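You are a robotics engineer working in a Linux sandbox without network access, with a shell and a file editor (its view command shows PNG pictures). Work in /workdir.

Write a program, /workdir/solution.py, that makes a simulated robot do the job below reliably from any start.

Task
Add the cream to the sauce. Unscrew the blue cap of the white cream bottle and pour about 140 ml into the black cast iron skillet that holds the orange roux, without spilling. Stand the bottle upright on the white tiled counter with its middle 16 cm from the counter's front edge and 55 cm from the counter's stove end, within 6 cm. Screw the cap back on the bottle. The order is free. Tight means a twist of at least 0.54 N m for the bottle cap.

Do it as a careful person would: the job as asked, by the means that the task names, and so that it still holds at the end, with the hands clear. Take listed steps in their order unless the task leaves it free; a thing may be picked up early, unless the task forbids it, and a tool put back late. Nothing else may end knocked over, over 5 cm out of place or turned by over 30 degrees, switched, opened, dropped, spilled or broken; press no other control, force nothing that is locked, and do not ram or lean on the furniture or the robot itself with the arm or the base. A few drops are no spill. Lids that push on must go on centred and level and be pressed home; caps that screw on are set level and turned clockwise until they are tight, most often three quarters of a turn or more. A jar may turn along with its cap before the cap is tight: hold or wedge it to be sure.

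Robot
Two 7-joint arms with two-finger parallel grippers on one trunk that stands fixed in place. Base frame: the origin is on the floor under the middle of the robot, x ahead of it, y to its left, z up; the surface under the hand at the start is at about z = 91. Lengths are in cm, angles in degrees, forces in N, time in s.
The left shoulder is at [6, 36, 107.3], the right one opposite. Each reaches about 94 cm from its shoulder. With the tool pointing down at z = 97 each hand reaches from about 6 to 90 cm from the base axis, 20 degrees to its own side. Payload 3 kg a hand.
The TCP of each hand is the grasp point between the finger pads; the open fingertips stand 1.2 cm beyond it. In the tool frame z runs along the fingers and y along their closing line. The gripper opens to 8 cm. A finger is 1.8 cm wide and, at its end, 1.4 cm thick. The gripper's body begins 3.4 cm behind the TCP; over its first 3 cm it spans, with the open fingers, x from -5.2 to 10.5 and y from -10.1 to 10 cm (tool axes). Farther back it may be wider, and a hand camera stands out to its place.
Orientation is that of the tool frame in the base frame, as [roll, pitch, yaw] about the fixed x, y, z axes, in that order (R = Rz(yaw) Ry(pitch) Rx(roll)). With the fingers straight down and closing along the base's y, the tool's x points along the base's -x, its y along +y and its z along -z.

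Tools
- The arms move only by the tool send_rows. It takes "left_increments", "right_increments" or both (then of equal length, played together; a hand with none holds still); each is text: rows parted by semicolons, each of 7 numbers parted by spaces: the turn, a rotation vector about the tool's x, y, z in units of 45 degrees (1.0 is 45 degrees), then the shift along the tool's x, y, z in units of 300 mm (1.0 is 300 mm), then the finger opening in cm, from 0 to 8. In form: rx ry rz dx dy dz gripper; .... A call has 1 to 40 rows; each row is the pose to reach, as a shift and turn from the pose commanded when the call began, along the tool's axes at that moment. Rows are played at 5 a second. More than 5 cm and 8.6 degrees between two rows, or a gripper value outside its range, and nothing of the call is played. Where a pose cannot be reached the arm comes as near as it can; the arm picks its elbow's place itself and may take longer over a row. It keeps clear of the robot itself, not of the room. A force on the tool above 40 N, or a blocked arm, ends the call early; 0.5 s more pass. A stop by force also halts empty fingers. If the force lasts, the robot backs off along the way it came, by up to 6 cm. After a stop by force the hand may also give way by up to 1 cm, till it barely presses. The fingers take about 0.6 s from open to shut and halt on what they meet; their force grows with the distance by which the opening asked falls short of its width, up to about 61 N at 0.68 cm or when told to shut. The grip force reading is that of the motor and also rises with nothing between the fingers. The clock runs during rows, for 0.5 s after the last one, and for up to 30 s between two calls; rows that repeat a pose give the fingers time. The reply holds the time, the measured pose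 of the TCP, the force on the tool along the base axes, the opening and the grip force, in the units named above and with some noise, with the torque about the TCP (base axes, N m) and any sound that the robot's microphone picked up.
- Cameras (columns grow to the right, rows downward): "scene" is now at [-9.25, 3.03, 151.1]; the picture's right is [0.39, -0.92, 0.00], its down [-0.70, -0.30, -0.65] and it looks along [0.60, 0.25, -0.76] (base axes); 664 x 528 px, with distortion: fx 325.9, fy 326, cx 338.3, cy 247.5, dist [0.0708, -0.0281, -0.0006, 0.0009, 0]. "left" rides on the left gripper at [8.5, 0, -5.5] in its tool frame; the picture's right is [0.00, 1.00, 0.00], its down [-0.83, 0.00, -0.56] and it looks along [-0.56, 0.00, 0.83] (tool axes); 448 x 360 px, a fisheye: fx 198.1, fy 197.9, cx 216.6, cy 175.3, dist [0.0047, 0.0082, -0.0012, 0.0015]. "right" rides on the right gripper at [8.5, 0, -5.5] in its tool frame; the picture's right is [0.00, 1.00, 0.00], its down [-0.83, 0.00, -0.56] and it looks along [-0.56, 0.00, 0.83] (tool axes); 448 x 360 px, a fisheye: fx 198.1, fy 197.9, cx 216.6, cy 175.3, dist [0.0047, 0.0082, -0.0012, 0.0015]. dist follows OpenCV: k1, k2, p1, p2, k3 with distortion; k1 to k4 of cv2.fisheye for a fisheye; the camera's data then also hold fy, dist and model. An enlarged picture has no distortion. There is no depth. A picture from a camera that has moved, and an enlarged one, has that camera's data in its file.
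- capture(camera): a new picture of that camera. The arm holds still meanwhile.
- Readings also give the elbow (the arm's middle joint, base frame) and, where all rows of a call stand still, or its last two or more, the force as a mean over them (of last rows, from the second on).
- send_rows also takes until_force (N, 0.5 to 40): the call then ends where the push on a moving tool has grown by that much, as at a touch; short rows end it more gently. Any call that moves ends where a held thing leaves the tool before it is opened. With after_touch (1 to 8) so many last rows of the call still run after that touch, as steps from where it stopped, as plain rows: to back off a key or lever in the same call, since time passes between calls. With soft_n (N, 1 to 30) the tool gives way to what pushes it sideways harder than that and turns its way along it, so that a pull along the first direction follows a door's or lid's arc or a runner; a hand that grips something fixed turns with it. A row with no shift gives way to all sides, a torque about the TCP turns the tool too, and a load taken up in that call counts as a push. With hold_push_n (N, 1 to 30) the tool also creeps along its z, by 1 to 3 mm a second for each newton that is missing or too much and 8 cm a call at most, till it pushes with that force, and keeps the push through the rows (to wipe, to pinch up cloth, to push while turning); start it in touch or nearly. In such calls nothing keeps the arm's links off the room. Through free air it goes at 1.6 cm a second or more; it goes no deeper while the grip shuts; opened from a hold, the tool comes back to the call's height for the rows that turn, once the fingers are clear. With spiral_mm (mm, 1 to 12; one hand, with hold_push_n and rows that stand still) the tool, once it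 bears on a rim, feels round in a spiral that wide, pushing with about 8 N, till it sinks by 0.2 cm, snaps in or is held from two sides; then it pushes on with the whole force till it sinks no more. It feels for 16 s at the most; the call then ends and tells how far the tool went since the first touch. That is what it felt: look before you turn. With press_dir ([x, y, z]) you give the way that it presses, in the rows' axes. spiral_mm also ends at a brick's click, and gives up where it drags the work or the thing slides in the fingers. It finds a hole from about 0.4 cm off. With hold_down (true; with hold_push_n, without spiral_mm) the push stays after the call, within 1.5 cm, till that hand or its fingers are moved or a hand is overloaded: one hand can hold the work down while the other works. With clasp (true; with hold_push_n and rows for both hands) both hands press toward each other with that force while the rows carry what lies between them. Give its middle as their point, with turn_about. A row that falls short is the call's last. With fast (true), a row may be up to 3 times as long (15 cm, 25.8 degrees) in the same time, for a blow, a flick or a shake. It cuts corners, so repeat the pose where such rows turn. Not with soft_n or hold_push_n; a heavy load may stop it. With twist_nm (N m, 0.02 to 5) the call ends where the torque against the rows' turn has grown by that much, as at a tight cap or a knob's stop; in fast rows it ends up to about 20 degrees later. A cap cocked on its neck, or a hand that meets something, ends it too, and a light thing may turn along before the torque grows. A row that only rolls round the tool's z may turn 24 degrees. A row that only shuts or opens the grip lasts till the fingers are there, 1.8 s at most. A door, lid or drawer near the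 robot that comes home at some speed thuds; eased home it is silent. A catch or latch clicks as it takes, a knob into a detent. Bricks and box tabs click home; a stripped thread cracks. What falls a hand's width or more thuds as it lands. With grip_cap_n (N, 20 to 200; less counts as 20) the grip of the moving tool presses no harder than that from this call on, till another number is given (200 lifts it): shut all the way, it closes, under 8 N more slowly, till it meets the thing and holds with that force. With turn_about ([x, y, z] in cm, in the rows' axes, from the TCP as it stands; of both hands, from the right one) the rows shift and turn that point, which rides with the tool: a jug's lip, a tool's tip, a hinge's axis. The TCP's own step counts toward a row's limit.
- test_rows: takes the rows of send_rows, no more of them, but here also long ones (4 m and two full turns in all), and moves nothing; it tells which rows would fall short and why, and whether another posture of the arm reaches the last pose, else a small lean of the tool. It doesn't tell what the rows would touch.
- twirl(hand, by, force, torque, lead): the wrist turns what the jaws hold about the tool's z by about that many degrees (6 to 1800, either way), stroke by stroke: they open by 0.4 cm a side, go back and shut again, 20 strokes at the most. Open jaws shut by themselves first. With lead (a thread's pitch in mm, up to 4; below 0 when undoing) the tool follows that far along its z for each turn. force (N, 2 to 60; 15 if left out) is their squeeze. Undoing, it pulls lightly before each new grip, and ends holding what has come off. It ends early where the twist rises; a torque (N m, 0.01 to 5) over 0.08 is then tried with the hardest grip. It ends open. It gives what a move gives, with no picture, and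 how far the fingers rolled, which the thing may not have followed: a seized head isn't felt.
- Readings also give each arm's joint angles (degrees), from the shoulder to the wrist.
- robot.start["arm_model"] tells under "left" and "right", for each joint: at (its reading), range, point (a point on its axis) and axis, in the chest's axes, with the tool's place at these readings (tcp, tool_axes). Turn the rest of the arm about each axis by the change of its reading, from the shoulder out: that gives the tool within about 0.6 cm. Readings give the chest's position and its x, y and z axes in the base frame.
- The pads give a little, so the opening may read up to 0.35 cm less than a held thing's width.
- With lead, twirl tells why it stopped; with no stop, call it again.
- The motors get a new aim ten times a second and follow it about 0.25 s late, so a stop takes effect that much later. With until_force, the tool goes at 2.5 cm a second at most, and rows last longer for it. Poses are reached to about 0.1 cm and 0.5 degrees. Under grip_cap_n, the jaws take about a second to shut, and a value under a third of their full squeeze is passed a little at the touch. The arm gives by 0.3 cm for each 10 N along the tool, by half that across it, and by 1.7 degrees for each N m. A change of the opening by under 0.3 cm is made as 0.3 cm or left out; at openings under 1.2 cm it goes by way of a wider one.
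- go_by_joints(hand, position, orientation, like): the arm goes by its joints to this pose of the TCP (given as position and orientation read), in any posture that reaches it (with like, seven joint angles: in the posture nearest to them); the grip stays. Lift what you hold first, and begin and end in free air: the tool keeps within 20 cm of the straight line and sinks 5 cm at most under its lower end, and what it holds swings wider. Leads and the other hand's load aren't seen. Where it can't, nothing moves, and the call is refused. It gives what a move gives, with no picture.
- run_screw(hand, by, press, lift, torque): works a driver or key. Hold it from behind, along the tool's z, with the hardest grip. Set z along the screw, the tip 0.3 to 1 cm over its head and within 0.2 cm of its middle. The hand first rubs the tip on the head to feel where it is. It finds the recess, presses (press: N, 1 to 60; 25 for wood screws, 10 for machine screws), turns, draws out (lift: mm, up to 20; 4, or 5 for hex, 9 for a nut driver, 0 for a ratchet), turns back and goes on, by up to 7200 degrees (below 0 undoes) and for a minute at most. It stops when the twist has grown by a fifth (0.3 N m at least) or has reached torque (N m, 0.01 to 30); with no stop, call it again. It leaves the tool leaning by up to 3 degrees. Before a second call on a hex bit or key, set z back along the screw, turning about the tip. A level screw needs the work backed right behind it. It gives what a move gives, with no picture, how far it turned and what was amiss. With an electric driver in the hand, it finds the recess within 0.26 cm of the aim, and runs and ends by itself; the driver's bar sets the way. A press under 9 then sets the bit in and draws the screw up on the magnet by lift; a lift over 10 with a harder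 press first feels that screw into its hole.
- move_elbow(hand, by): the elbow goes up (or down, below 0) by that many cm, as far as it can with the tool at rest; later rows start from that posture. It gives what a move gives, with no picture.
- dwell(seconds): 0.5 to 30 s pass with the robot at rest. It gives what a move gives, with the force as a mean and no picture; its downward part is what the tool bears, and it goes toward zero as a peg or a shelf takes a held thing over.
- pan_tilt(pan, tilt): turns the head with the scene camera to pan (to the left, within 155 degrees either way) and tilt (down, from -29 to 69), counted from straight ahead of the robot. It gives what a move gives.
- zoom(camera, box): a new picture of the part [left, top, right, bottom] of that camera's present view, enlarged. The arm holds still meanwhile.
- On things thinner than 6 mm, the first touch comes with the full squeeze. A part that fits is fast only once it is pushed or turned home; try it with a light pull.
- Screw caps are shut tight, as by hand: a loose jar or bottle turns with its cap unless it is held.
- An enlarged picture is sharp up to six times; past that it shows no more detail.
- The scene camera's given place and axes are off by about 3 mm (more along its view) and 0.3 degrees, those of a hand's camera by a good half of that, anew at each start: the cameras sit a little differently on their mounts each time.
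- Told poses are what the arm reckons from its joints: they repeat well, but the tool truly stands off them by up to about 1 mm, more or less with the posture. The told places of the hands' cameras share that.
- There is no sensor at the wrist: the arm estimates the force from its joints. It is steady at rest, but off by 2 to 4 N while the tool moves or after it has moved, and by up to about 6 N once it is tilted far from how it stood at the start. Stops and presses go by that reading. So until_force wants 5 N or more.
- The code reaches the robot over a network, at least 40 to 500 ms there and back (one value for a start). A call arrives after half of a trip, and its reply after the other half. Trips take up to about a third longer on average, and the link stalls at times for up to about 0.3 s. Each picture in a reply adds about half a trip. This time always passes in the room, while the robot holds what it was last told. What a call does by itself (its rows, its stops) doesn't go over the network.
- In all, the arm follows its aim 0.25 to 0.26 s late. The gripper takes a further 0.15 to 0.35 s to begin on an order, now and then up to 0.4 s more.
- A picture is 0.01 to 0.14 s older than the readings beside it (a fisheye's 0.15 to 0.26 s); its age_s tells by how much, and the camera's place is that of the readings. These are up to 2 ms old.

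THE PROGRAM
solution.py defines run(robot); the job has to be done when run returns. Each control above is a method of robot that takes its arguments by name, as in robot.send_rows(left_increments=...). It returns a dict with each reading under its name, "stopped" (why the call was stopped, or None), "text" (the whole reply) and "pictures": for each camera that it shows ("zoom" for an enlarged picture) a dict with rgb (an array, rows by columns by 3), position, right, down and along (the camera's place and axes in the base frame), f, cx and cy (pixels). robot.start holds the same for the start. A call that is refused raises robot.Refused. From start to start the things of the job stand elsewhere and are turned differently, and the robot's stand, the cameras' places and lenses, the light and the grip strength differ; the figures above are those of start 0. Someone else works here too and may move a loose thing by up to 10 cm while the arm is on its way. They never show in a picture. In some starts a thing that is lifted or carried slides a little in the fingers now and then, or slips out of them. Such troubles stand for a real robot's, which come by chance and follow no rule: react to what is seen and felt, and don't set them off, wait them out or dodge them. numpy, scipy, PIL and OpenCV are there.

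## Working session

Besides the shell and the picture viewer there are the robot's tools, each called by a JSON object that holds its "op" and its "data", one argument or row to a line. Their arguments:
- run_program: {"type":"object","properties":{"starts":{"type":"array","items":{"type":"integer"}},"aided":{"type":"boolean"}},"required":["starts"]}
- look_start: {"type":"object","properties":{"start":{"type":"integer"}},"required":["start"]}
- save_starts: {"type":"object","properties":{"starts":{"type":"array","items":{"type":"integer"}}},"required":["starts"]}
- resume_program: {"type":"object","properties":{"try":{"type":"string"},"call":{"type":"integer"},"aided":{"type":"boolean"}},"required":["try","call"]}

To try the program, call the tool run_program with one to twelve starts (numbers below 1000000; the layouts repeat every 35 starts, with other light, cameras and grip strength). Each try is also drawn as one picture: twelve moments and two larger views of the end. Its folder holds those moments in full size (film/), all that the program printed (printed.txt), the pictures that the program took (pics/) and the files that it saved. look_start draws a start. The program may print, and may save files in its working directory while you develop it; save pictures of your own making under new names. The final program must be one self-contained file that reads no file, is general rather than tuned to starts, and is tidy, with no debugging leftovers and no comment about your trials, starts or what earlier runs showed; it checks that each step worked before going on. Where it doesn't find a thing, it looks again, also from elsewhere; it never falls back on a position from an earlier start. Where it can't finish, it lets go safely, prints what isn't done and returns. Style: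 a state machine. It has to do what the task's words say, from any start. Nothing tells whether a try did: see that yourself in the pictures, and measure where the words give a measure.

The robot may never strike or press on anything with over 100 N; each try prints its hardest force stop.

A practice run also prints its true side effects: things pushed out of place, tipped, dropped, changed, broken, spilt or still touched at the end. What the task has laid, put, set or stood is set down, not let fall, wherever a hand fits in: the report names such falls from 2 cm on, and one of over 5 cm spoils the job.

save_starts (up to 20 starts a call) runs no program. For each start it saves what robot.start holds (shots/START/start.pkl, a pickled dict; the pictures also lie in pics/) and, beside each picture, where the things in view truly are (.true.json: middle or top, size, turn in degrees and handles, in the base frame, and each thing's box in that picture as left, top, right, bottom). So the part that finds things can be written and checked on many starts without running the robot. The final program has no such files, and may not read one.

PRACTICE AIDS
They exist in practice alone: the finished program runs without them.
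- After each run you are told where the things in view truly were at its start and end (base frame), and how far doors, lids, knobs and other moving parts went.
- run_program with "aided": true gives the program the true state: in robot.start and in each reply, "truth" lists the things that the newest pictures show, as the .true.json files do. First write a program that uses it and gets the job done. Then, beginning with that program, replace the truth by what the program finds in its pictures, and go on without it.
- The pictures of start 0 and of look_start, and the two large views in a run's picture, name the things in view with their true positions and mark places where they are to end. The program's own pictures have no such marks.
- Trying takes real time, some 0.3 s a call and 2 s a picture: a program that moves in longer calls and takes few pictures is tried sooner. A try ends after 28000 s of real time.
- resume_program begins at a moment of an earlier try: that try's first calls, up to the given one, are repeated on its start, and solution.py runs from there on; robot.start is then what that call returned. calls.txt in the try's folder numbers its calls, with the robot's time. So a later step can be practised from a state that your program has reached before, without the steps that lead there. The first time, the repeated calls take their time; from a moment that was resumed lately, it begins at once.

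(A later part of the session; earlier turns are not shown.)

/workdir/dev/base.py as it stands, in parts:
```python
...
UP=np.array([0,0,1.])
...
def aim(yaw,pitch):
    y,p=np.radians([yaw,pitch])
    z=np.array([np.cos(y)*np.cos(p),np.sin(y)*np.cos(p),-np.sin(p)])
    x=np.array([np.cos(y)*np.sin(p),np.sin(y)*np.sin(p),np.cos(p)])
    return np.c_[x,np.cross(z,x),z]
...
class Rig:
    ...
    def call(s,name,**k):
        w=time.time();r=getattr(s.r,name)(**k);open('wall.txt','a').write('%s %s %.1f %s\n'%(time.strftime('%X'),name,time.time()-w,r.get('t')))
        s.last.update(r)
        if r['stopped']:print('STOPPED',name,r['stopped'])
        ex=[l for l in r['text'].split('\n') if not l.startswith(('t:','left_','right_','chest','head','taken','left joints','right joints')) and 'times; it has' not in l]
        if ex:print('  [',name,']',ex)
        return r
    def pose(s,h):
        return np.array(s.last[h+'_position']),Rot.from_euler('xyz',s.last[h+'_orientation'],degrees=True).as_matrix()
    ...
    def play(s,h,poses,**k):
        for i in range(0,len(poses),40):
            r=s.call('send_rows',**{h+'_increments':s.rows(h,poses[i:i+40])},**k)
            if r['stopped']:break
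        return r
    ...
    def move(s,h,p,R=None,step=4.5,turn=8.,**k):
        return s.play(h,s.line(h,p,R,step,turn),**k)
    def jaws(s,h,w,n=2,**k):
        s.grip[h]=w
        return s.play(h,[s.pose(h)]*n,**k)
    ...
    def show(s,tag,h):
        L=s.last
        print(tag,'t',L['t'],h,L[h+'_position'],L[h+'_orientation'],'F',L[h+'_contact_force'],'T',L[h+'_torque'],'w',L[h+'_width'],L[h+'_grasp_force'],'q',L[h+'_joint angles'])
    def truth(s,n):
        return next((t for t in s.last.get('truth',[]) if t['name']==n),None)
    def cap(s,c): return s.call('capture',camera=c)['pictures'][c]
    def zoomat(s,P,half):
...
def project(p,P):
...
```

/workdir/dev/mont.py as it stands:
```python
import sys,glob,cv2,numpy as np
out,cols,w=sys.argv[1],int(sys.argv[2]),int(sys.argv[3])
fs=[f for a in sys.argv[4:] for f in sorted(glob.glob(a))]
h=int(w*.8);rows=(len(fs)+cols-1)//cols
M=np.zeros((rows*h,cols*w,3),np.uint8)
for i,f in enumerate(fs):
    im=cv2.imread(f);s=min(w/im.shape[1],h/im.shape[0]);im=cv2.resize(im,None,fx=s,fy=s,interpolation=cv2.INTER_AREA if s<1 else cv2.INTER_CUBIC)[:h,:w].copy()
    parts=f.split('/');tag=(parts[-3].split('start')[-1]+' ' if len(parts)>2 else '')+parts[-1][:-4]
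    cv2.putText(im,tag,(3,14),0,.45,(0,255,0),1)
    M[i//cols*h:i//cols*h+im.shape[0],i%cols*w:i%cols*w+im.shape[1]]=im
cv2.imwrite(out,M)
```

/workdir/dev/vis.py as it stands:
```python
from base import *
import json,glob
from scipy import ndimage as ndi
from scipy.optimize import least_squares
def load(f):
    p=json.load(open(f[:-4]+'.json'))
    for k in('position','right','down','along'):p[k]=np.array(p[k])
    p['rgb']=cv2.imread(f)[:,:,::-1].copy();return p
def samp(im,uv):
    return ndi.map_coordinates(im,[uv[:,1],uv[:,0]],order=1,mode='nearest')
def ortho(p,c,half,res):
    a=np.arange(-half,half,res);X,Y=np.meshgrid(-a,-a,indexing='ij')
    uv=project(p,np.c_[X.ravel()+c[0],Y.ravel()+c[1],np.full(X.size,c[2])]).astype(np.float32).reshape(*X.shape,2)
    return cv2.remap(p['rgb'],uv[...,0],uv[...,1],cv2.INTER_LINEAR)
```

{"op": "resume_program", "data": {
  "try": "005_start0",
  "call": 44,
  "aided": true
}}

```text
start 0: the program ran to its end; ended at 140 s after 33 calls; force stops 0; side effects: crema is still touched; crema/cap is still touched; picture: runs/011_start0/film.png
truly, at the start (base frame, cm): crema bottle middle [87.7, 2.1, 101.2], turned -86.0 degrees; cast iron skillet middle [29.3, 20.7, 93.5], turned 98.0 degrees; front counter top [30.0, -37.0, 91.0], turned -90.0 degrees; sausage slice middle [64.8, 21.2, 94.7], turned -47.0 degrees; sausage slice middle [62.9, 19.9, 94.1], turned -156.0 degrees; sausage slice middle [59.5, 17.6, 93.5], turned -23.0 degrees; sausage slice middle [62.6, 23.6, 93.4], turned 111.0 degrees; sausage slice middle [62.2, 19.5, 93.4], turned 44.0 degrees; sausage slice middle [64.1, 27.1, 93.4], turned -173.0 degrees; sausage slice middle [66.5, 24.1, 94.1], turned 70.0 degrees; sausage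 half slice middle [61.1, 15.6, 93.4], turned 100.0 degrees; sausage slice middle [65.2, 18.1, 94.2], turned -64.0 degrees; sausage slice middle [67.7, 18.8, 94.9], turned -114.0 degrees; sausage slice middle [63.8, 15.3, 94.1], turned 3.0 degrees; sausage slice middle [65.9, 24.5, 93.4], turned -148.0 degrees; sausage slice middle [67.5, 21.0, 94.2], turned 162.0 degrees
truly, at the end (base frame, cm): crema bottle middle [31.2, -10.5, 100.1], turned -25.0 degrees; cast iron skillet middle [29.3, 20.7, 93.5], turned 98.0 degrees; front counter top [30.0, -37.0, 91.0], turned -90.0 degrees; bottle cap middle [37.9, -9.2, 112.6], turned -16.0 degrees; prep bowl middle [50.9, -18.5, 93.2], turned -90.0 degrees; garlic clove middle [49.3, -33.8, 91.9], turned -120.0 degrees; prep bowl middle [50.5, -34.2, 93.2], turned -60.0 degrees; garlic clove middle [51.4, -33.4, 91.9], turned 120.0 degrees; garlic clove middle [50.7, -35.4, 91.9], turned 0.0 degrees; shrimp piece middle [63.1, -3.1, 93.6], turned -61.0 degrees; shrimp piece middle [62.4, -0.8, 93.5], turned -102.0 degrees; shrimp piece middle [63.6, -0.8, 94.5], turned -121.0 degrees; shrimp piece middle [63.3, 1.1, 93.6], turned 176.0 degrees; shrimp piece middle [62.8, 2.8, 93.5], turned 176.0 degrees; shrimp piece middle [62.0, 4.5, 93.6], turned 179.0 degrees; shrimp piece middle [65.2, -3.8, 93.6], turned -115.0 degrees
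45 t 99.8 right [36.55, 5.23, 106.27] [179.9, -45.2, 125.0] F [-1.7, 1.8, -6.0] T [-0.16, -0.35, -0.22] w 7.34 60.8 q [20.5, -6.1, 19.7, 132.0, 55.2, 63.0, 64.5]
81 t 104.1 right [37.31, 4.04, 102.97] [179.9, -9.1, 124.9] F [-2.3, -0.4, -3.2] T [0.09, -0.29, -0.14] w 7.34 60.4 q [20.2, -5.7, 29.0, 131.5, 14.7, 52.0, 95.3]
1.5 [-2.3, -0.4, -3.0] [0.1, -0.28, -0.14]
3.0 [-2.2, -0.4, -2.9] [0.09, -0.28, -0.15]
4.5 [-2.2, -0.4, -2.9] [0.1, -0.28, -0.14]
6.0 [-2.2, -0.4, -2.8] [0.1, -0.28, -0.15]
7.2 [-2.2, -0.4, -2.8] [0.09, -0.28, -0.14]
8.7 [-2.2, -0.5, -2.8] [0.1, -0.27, -0.15]
9.9 [-2.2, -0.4, -2.9] [0.09, -0.27, -0.14]
11.0 [-2.2, -0.4, -2.8] [0.1, -0.28, -0.15]
12.2 [-2.2, -0.4, -2.9] [0.1, -0.27, -0.14]
13.7 [-2.3, -0.4, -2.9] [0.1, -0.28, -0.14]
look t 128.3 left [35.56, -9.66, 113.43] [179.8, 0.4, -170.1] F [-1.1, 2.6, 1.3] T [-0.07, -0.09, 0.02] w 4.66 29.9 q [19.0, -3.6, 37.3, 112.5, 1.9, 70.4, 65.6]
look t 129.5 left [36.92, -9.39, 113.57] [-179.8, -0.2, -170.1] F [-2.6, 2.2, 1.8] T [-0.08, 0.0, -0.03] w 4.66 30.2 q [18.4, -2.6, 36.6, 111.4, 1.9, 70.6, 64.3]
look t 130.7 left [37.88, -9.18, 113.58] [179.7, -0.1, -170.1] F [-2.8, 0.2, 1.8] T [-0.02, -0.07, -0.13] w 4.66 30.2 q [18.1, -1.4, 36.4, 110.1, 0.8, 71.3, 64.1]
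```

```bash
cd /workdir; cut -d' ' -f2- runs/011_start0/wall.txt | tr '\n' ';'; python3 dev/mont.py tmp/a.png 4 448 $(ls runs/011_start0/pics/*.png | tail -11)
```

```text
send_rows 5.9 94.9;capture 3.3 None;send_rows 2.3 96.5;send_rows 7.1 99.8;send_rows 36.6 104.1;zoom 18.1 None;pan_tilt 68.2 105.6;zoom 15.4 None;pan_tilt 63.8 107.1;zoom 14.2 None;pan_tilt 54.0 108.6;zoom 8.1 None;pan_tilt 6.2 110.1;pan_tilt 6.6 111.3;zoom 3.2 None;pan_tilt 5.5 112.8;pan_tilt 5.1 114.0;pan_tilt 4.5 115.1;pan_tilt 4.4 116.3;zoom 4.7 None;pan_tilt 6.2 117.8;send_rows 35.6 120.1;zoom 4.5 None;send_rows 9.9 122.9;send_rows 7.5 124.4;send_rows 12.5 128.3;zoom 4.2 None;send_rows 2.3 129.5;zoom 5.1 None;send_rows 2.8 130.7;zoom 12.1 None;dwell 21.2 139.8;zoom 4.1 None;
```

View /workdir/tmp/a.png

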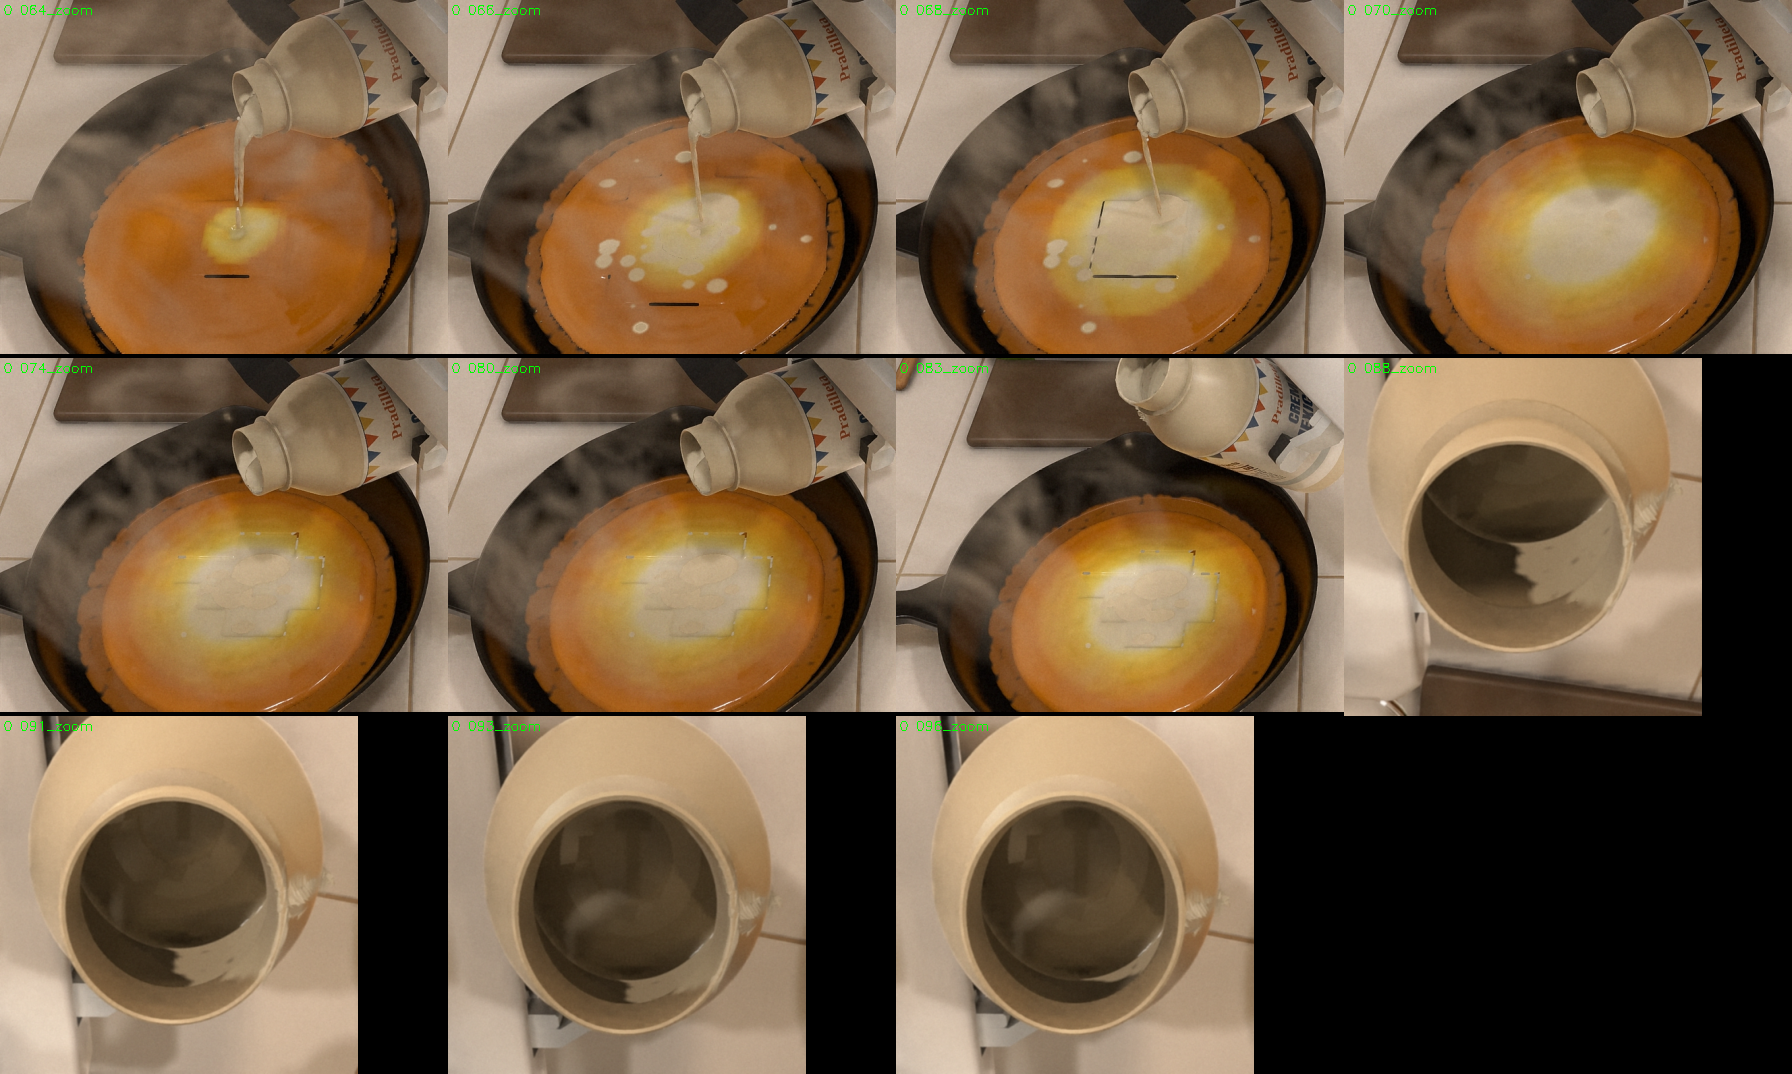

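```bash
cd /workdir/dev; cat > t5.py <<'EOF'
from vis import *
import sys
row=[]
for fn in sys.argv[1:]:
    p=load(fn)
    c=np.array([31.3,-10.5,109.14])
    G=p['rgb'].astype(float).mean(2)
    A=np.radians(np.arange(0,360,5));r=np.arange(1.7,2.2,.01)
    P=c+r[None,:,None]*np.c_[np.cos(A),np.sin(A),0*A][:,None,:]
    S=samp(G,project(p,P.reshape(-1,3))).reshape(len(A),-1)
    D=ndi.gaussian_filter1d(np.log(S+5),2,axis=1,order=1);Q=P[np.arange(len(A)),D.argmax(1)]
    f=least_squares(lambda x:np.hypot(*(Q[:,:2]-x[:2]).T)-x[2],[*c[:2],1.95],loss='cauchy',f_scale=.02);c[:2]=f.x[:2]
    Rin=3.65
    A=np.radians(np.arange(-60,80,.5));z=np.arange(5,16,.025)
    P=c+np.stack(np.broadcast_arrays(Rin*np.cos(A)[None],Rin*np.sin(A)[None],-z[:,None]),-1)
    uv=project(p,P.reshape(-1,3)).astype(np.float32).reshape(len(z),len(A),2)
    im=cv2.remap(p['rgb'],uv[...,0],uv[...,1],cv2.INTER_LINEAR);row.append(np.clip(im*2.,0,255).astype(np.uint8))
    pr=im[:,60:130].astype(float).mean((1,2));d=ndi.gaussian_filter1d(pr,2,order=1);m=(z>7.5)&(z<12);print(f.x.round(3).tolist(),z[m][d[m].argmax()])
cv2.imwrite('../tmp/a.png',np.hstack(row)[:,:,::-1])
EOF
python3 t5.py $(ls ../runs/011_start0/pics/*.png | tail -4)
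```

```text
[31.377, -10.585, 1.956] 9.450000000000063
[31.363, -10.593, 1.942] 9.450000000000063
[31.356, -10.607, 1.946] 9.475000000000064
[31.369, -10.605, 1.95] 9.500000000000064
```

View /workdir/tmp/a.png

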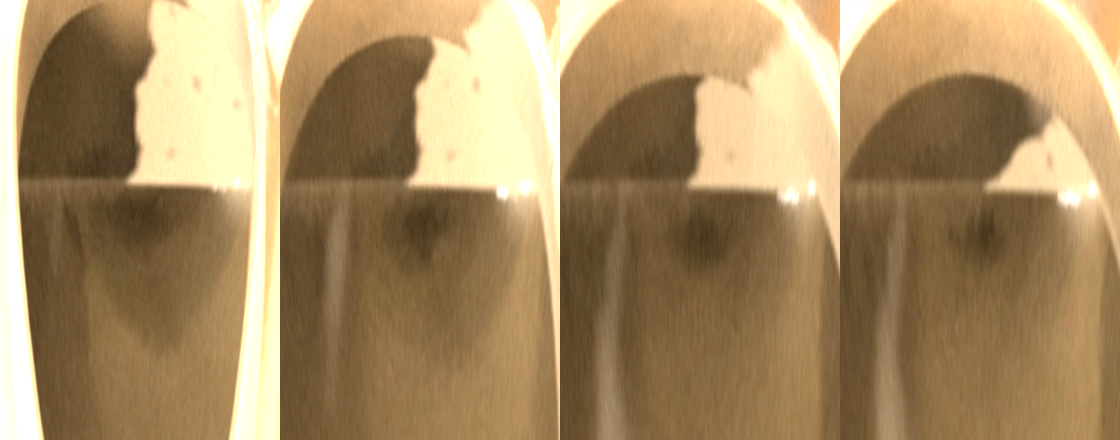

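```bash
cd /workdir/dev; cat > t6.py <<'EOF'
from vis import *
ims=[]
for s in [0,2,3,4,6,7,9,13,22,26]:
    p=pickle.load(open(f'../shots/{s}/start.pkl','rb'))['pictures']['scene']
    c=[t for t in json.load(open(f'../shots/{s}/pics/000_scene.true.json'))['things'] if t['name']=='front counter']
    c=c[0]['top'];cor=np.array([c[0]-13,c[1]+82,91])
    im=ortho(p,cor+[15,0,0],30,1/6.);cv2.circle(im,(180,270),2,(0,255,0),-1);cv2.putText(im,str(s),(3,14),0,.5,(0,255,0));ims.append(im)
cv2.imwrite('../tmp/a.png',np.vstack([np.hstack(ims[:5]),np.hstack(ims[5:])])[:,:,::-1])
for s in range(0,35,3):
    d=pickle.load(open(f'../shots/{s}/start.pkl','rb'));print(s,d['left_position'],d['right_position'],d['left_orientation'],[(p['f'],p['cx'],p['cy']) for p in d['pictures'].values()])
EOF
python3 t6.py
```

```text
0 [52.29, 25.03, 127.41] [49.17, -19.23, 133.21] [180.0, -0.1, 180.0] [(325.9, 338.3, 247.5), (198.1, 216.6, 175.3), (198.1, 216.6, 175.3)]
3 [50.56, 30.08, 129.83] [55.92, -18.12, 126.6] [-180.0, 0.0, -180.0] [(315.3, 338.3, 247.5), (198.1, 216.6, 175.3), (198.1, 216.6, 175.3)]
6 [58.35, 25.69, 129.48] [47.01, -12.14, 127.46] [180.0, 0.1, -180.0] [(359.4, 338.3, 247.5), (198.1, 216.6, 175.3), (198.1, 216.6, 175.3)]
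9 [43.38, 21.62, 124.46] [50.22, -15.76, 132.16] [179.9, 0.0, 179.9] [(277.8, 338.3, 247.5), (198.1, 216.6, 175.3), (198.1, 216.6, 175.3)]
12 [45.73, 16.2, 132.17] [47.62, -21.56, 126.51] [-180.0, 0.0, -180.0] [(324.6, 338.3, 247.5), (198.1, 216.6, 175.3), (198.1, 216.6, 175.3)]
15 [46.98, 12.06, 134.07] [49.89, -28.73, 132.71] [-180.0, 0.0, -180.0] [(318.5, 338.3, 247.5), (198.1, 216.6, 175.3), (198.1, 216.6, 175.3)]
18 [52.89, 15.05, 125.77] [50.92, -28.91, 123.54] [-180.0, 0.0, 180.0] [(321.1, 338.3, 247.5), (198.1, 216.6, 175.3), (198.1, 216.6, 175.3)]
21 [45.96, 15.5, 127.4] [48.65, -25.03, 125.12] [180.0, 0.0, -180.0] [(282.8, 338.3, 247.5), (198.1, 216.6, 175.3), (198.1, 216.6, 175.3)]
24 [50.67, 18.64, 130.52] [50.73, -23.61, 130.18] [-180.0, 0.1, -180.0] [(346.9, 338.3, 247.5), (198.1, 216.6, 175.3), (198.1, 216.6, 175.3)]
27 [50.22, 20.96, 134.03] [45.77, -16.21, 129.69] [180.0, -0.1, -179.9] [(313.3, 338.3, 247.5), (198.1, 216.6, 175.3), (198.1, 216.6, 175.3)]
30 [45.83, 16.04, 132.91] [48.64, -23.18, 134.29] [180.0, 0.1, -180.0] [(281.7, 338.3, 247.5), (198.1, 216.6, 175.3), (198.1, 216.6, 175.3)]
33 [46.56, 13.62, 130.04] [57.39, -25.44, 130.32] [-180.0, -0.1, 179.9] [(353.0, 338.3, 247.5), (198.1, 216.6, 175.3), (198.1, 216.6, 175.3)]
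```

View /workdir/tmp/a.png

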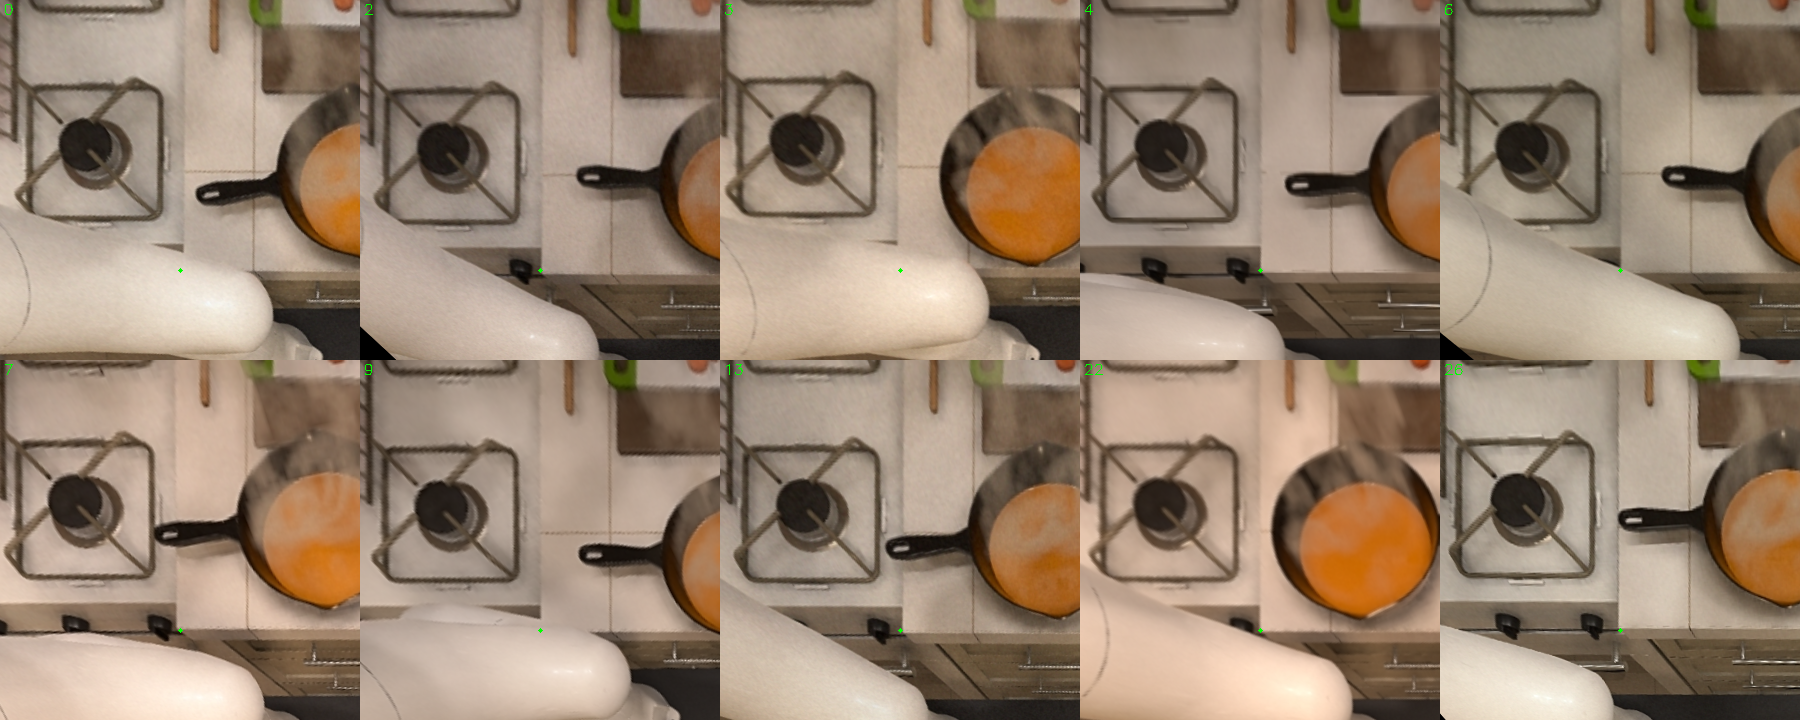

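```bash
cd /workdir/dev; cat > e9.py <<'EOF'
def run(robot):
    g=Rig(robot)
    h='left'
    D=aim(190,90)
    c=np.array([31.2,-10.3,0])
    g.move(h,c+114*UP,D);g.cap(h);print(g.truth('bottle cap'))
    g.move(h,c+111.3*UP,D);g.cap(h)
    g.move(h,c+108.8*UP,D,step=.3,until_force=6);g.show('touch',h);print(g.truth('bottle cap'));g.cap(h)
    r=g.call('twirl',hand=h,by=720,force=25,torque=.8,lead=3);g.show('tw',h);g.show('tw','right');print(g.truth('bottle cap'),g.truth('crema bottle'));g.cap(h)
    g.jaws(h,0,n=1,grip_cap_n=45);g.show('shut',h);g.show('shut','right')
    p,R=g.pose(h)
    g.play(h,[(p,R@Rot.from_rotvec([0,0,a],degrees=True).as_matrix()) for a in np.arange(1,15,1.)],twist_nm=.7);g.show('test',h);g.show('test','right');print(g.truth('bottle cap'),g.truth('crema bottle'))
    g.jaws(h,5.6,n=1);g.show('open',h);g.show('open','right')
EOF
cat base.py e9.py > ../solution.py
```

```text
(no output)
```

{"op": "resume_program", "data": {
  "try": "005_start0",
  "call": 44,
  "aided": true
}}

```text
start 0: the program ran to its end; ended at 134 s after 11 calls; force stops 0; side effects: crema is still touched; picture: runs/012_start0/film.png
truly, at the start (base frame, cm): crema bottle middle [87.7, 2.1, 101.2], turned -86.0 degrees; cast iron skillet middle [29.3, 20.7, 93.5], turned 98.0 degrees; front counter top [30.0, -37.0, 91.0], turned -90.0 degrees; sausage slice middle [64.8, 21.2, 94.7], turned -47.0 degrees; sausage slice middle [62.9, 19.9, 94.1], turned -156.0 degrees; sausage slice middle [59.5, 17.6, 93.5], turned -23.0 degrees; sausage slice middle [62.6, 23.6, 93.4], turned 111.0 degrees; sausage slice middle [62.2, 19.5, 93.4], turned 44.0 degrees; sausage slice middle [64.1, 27.1, 93.4], turned -173.0 degrees; sausage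 slice middle [66.5, 24.1, 94.1], turned 70.0 degrees; sausage half slice middle [61.1, 15.6, 93.4], turned 100.0 degrees; sausage slice middle [65.2, 18.1, 94.2], turned -64.0 degrees; sausage slice middle [67.7, 18.8, 94.9], turned -114.0 degrees; sausage slice middle [63.8, 15.3, 94.1], turned 3.0 degrees; sausage slice middle [65.9, 24.5, 93.4], turned -148.0 degrees; sausage slice middle [67.5, 21.0, 94.2], turned 162.0 degrees
truly, at the end (base frame, cm): crema bottle middle [31.2, -10.0, 100.1], turned -35.0 degrees; cast iron skillet middle [29.3, 20.7, 93.5], turned 98.0 degrees; front counter top [30.0, -37.0, 91.0], turned -90.0 degrees; bottle cap middle [31.2, -10.0, 108.7], turned 65.0 degrees; prep bowl middle [50.9, -18.5, 93.2], turned -90.0 degrees; garlic clove middle [49.3, -33.8, 91.9], turned -120.0 degrees; prep bowl middle [50.5, -34.2, 93.2], turned -60.0 degrees; garlic clove middle [51.4, -33.4, 91.9], turned 120.0 degrees; garlic clove middle [50.7, -35.4, 91.9], turned 0.0 degrees; shrimp piece middle [63.1, -3.1, 93.6], turned -61.0 degrees; shrimp piece middle [62.4, -0.8, 93.5], turned -102.0 degrees; shrimp piece middle [63.6, -0.8, 94.5], turned -121.0 degrees; shrimp piece middle [63.3, 1.1, 93.6], turned 176.0 degrees; shrimp piece middle [62.0, 4.5, 93.6], turned 179.0 degrees; shrimp piece middle [62.8, 2.8, 93.5], turned 176.0 degrees; shrimp piece middle [65.2, -3.8, 93.6], turned -115.0 degrees
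] T [0.27, 0.12, 0.09] w 4.66 29.9 q [24.2, -5.7, 36.2, 119.6, 3.7, 65.1, 68.5]
{'name': 'bottle cap', 'centre': [31.2, -10.4, 109.0], 'size': [4.8, 4.8, 1.5], 'yaw': -16.0, 'tilt': 0, 'foot_top_z': [108.2, 109.7]}
STOPPED twirl the twist at the wrist rose to the torque asked for
  [ twirl ] ['fingers rolled: 253.0', 'strokes: 4', 'stopped: the twist at the wrist rose to the torque asked for']
tw t 128.4 left [31.27, -10.25, 109.7] [-179.8, -0.1, 94.8] F [-2.0, 2.5, 2.8] T [-0.09, -0.22, 0.01] w 7.07 0.2 q [29.6, -5.2, 30.9, 119.9, 3.1, 64.8, -26.1]
tw t 128.4 right [31.34, -10.95, 98.93] [-163.8, -89.8, 83.7] F [-0.8, 1.8, -1.6] T [0.11, -0.34, -0.14] w 7.17 49.2 q [13.0, -7.7, -3.8, 165.7, 89.1, 89.6, 22.0]
{'name': 'bottle cap', 'centre': [31.2, -10.0, 108.7], 'size': [4.8, 4.8, 1.5], 'yaw': 66.0, 'tilt': 0, 'foot_top_z': [107.9, 109.4]} {'name': 'crema bottle', 'centre': [31.2, -10.0, 100.1], 'size': [7.5, 7.5, 18.1], 'yaw': -34.0, 'tilt': 0, 'foot_top_z': [91.0, 109.1]}
shut t 131.2 left [31.23, -10.26, 109.7] [-179.8, -0.1, 94.9] F [-2.1, 2.9, 2.2] T [-0.15, 0.04, 0.0] w 4.66 36.9 q [29.6, -5.3, 30.9, 119.9, 3.2, 64.9, -26.1]
shut t 131.2 right [31.35, -10.96, 98.94] [-148.5, -89.8, 68.3] F [0.9, 2.8, -0.4] T [-0.04, -0.27, -0.06] w 7.17 49.6 q [12.9, -7.7, -3.8, 165.7, 89.1, 89.6, 22.1]
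STOPPED send_rows stopped in row 4 (left hand): the torque grew by the amount asked; the commanded pose is now the measured one
  [ send_rows ] ['stopped in row 4 (left hand): the torque grew by the amount asked; the commanded pose is now the measured one']
test t 132.7 left [31.24, -10.24, 109.71] [-179.7, -0.1, 93.4] F [-1.7, 3.1, 2.0] T [-0.07, -0.01, 0.16] w 4.66 36.5 q [29.7, -5.2, 30.8, 119.8, 3.2, 64.9, -27.7]
test t 132.7 right [31.33, -10.93, 98.94] [-128.1, -89.8, 46.7] F [0.7, 2.8, -1.2] T [-0.14, -0.29, -0.08] w 7.17 49.2 q [13.0, -8.4, -3.7, 166.5, 90.5, 89.0, 22.0]
{'name': 'bottle cap', 'centre': [31.2, -10.0, 108.7], 'size': [4.8, 4.8, 1.5], 'yaw': 64.0, 'tilt': 0, 'foot_top_z': [107.9, 109.5]} {'name': 'crema bottle', 'centre': [31.2, -10.0, 100.1], 'size': [7.5, 7.5, 18.1], 'yaw': -35.0, 'tilt': 0, 'foot_top_z': [91.0, 109.2]}
open t 134.0 left [31.23, -10.25, 109.71] [-179.7, -0.1, 93.4] F [-1.3, 1.9, 2.0] T [-0.06, -0.1, -0.02] w 5.64 0.0 q [29.7, -5.2, 30.8, 119.8, 3.2, 64.9, -27.7]
open t 134.0 right [31.32, -10.93, 98.94] [-131.3, -89.8, 50.0] F [-1.3, 2.5, -0.3] T [-0.19, -0.26, -0.04] w 7.17 49.2 q [13.0, -8.3, -3.7, 166.4, 90.4, 89.1, 22.0]
```

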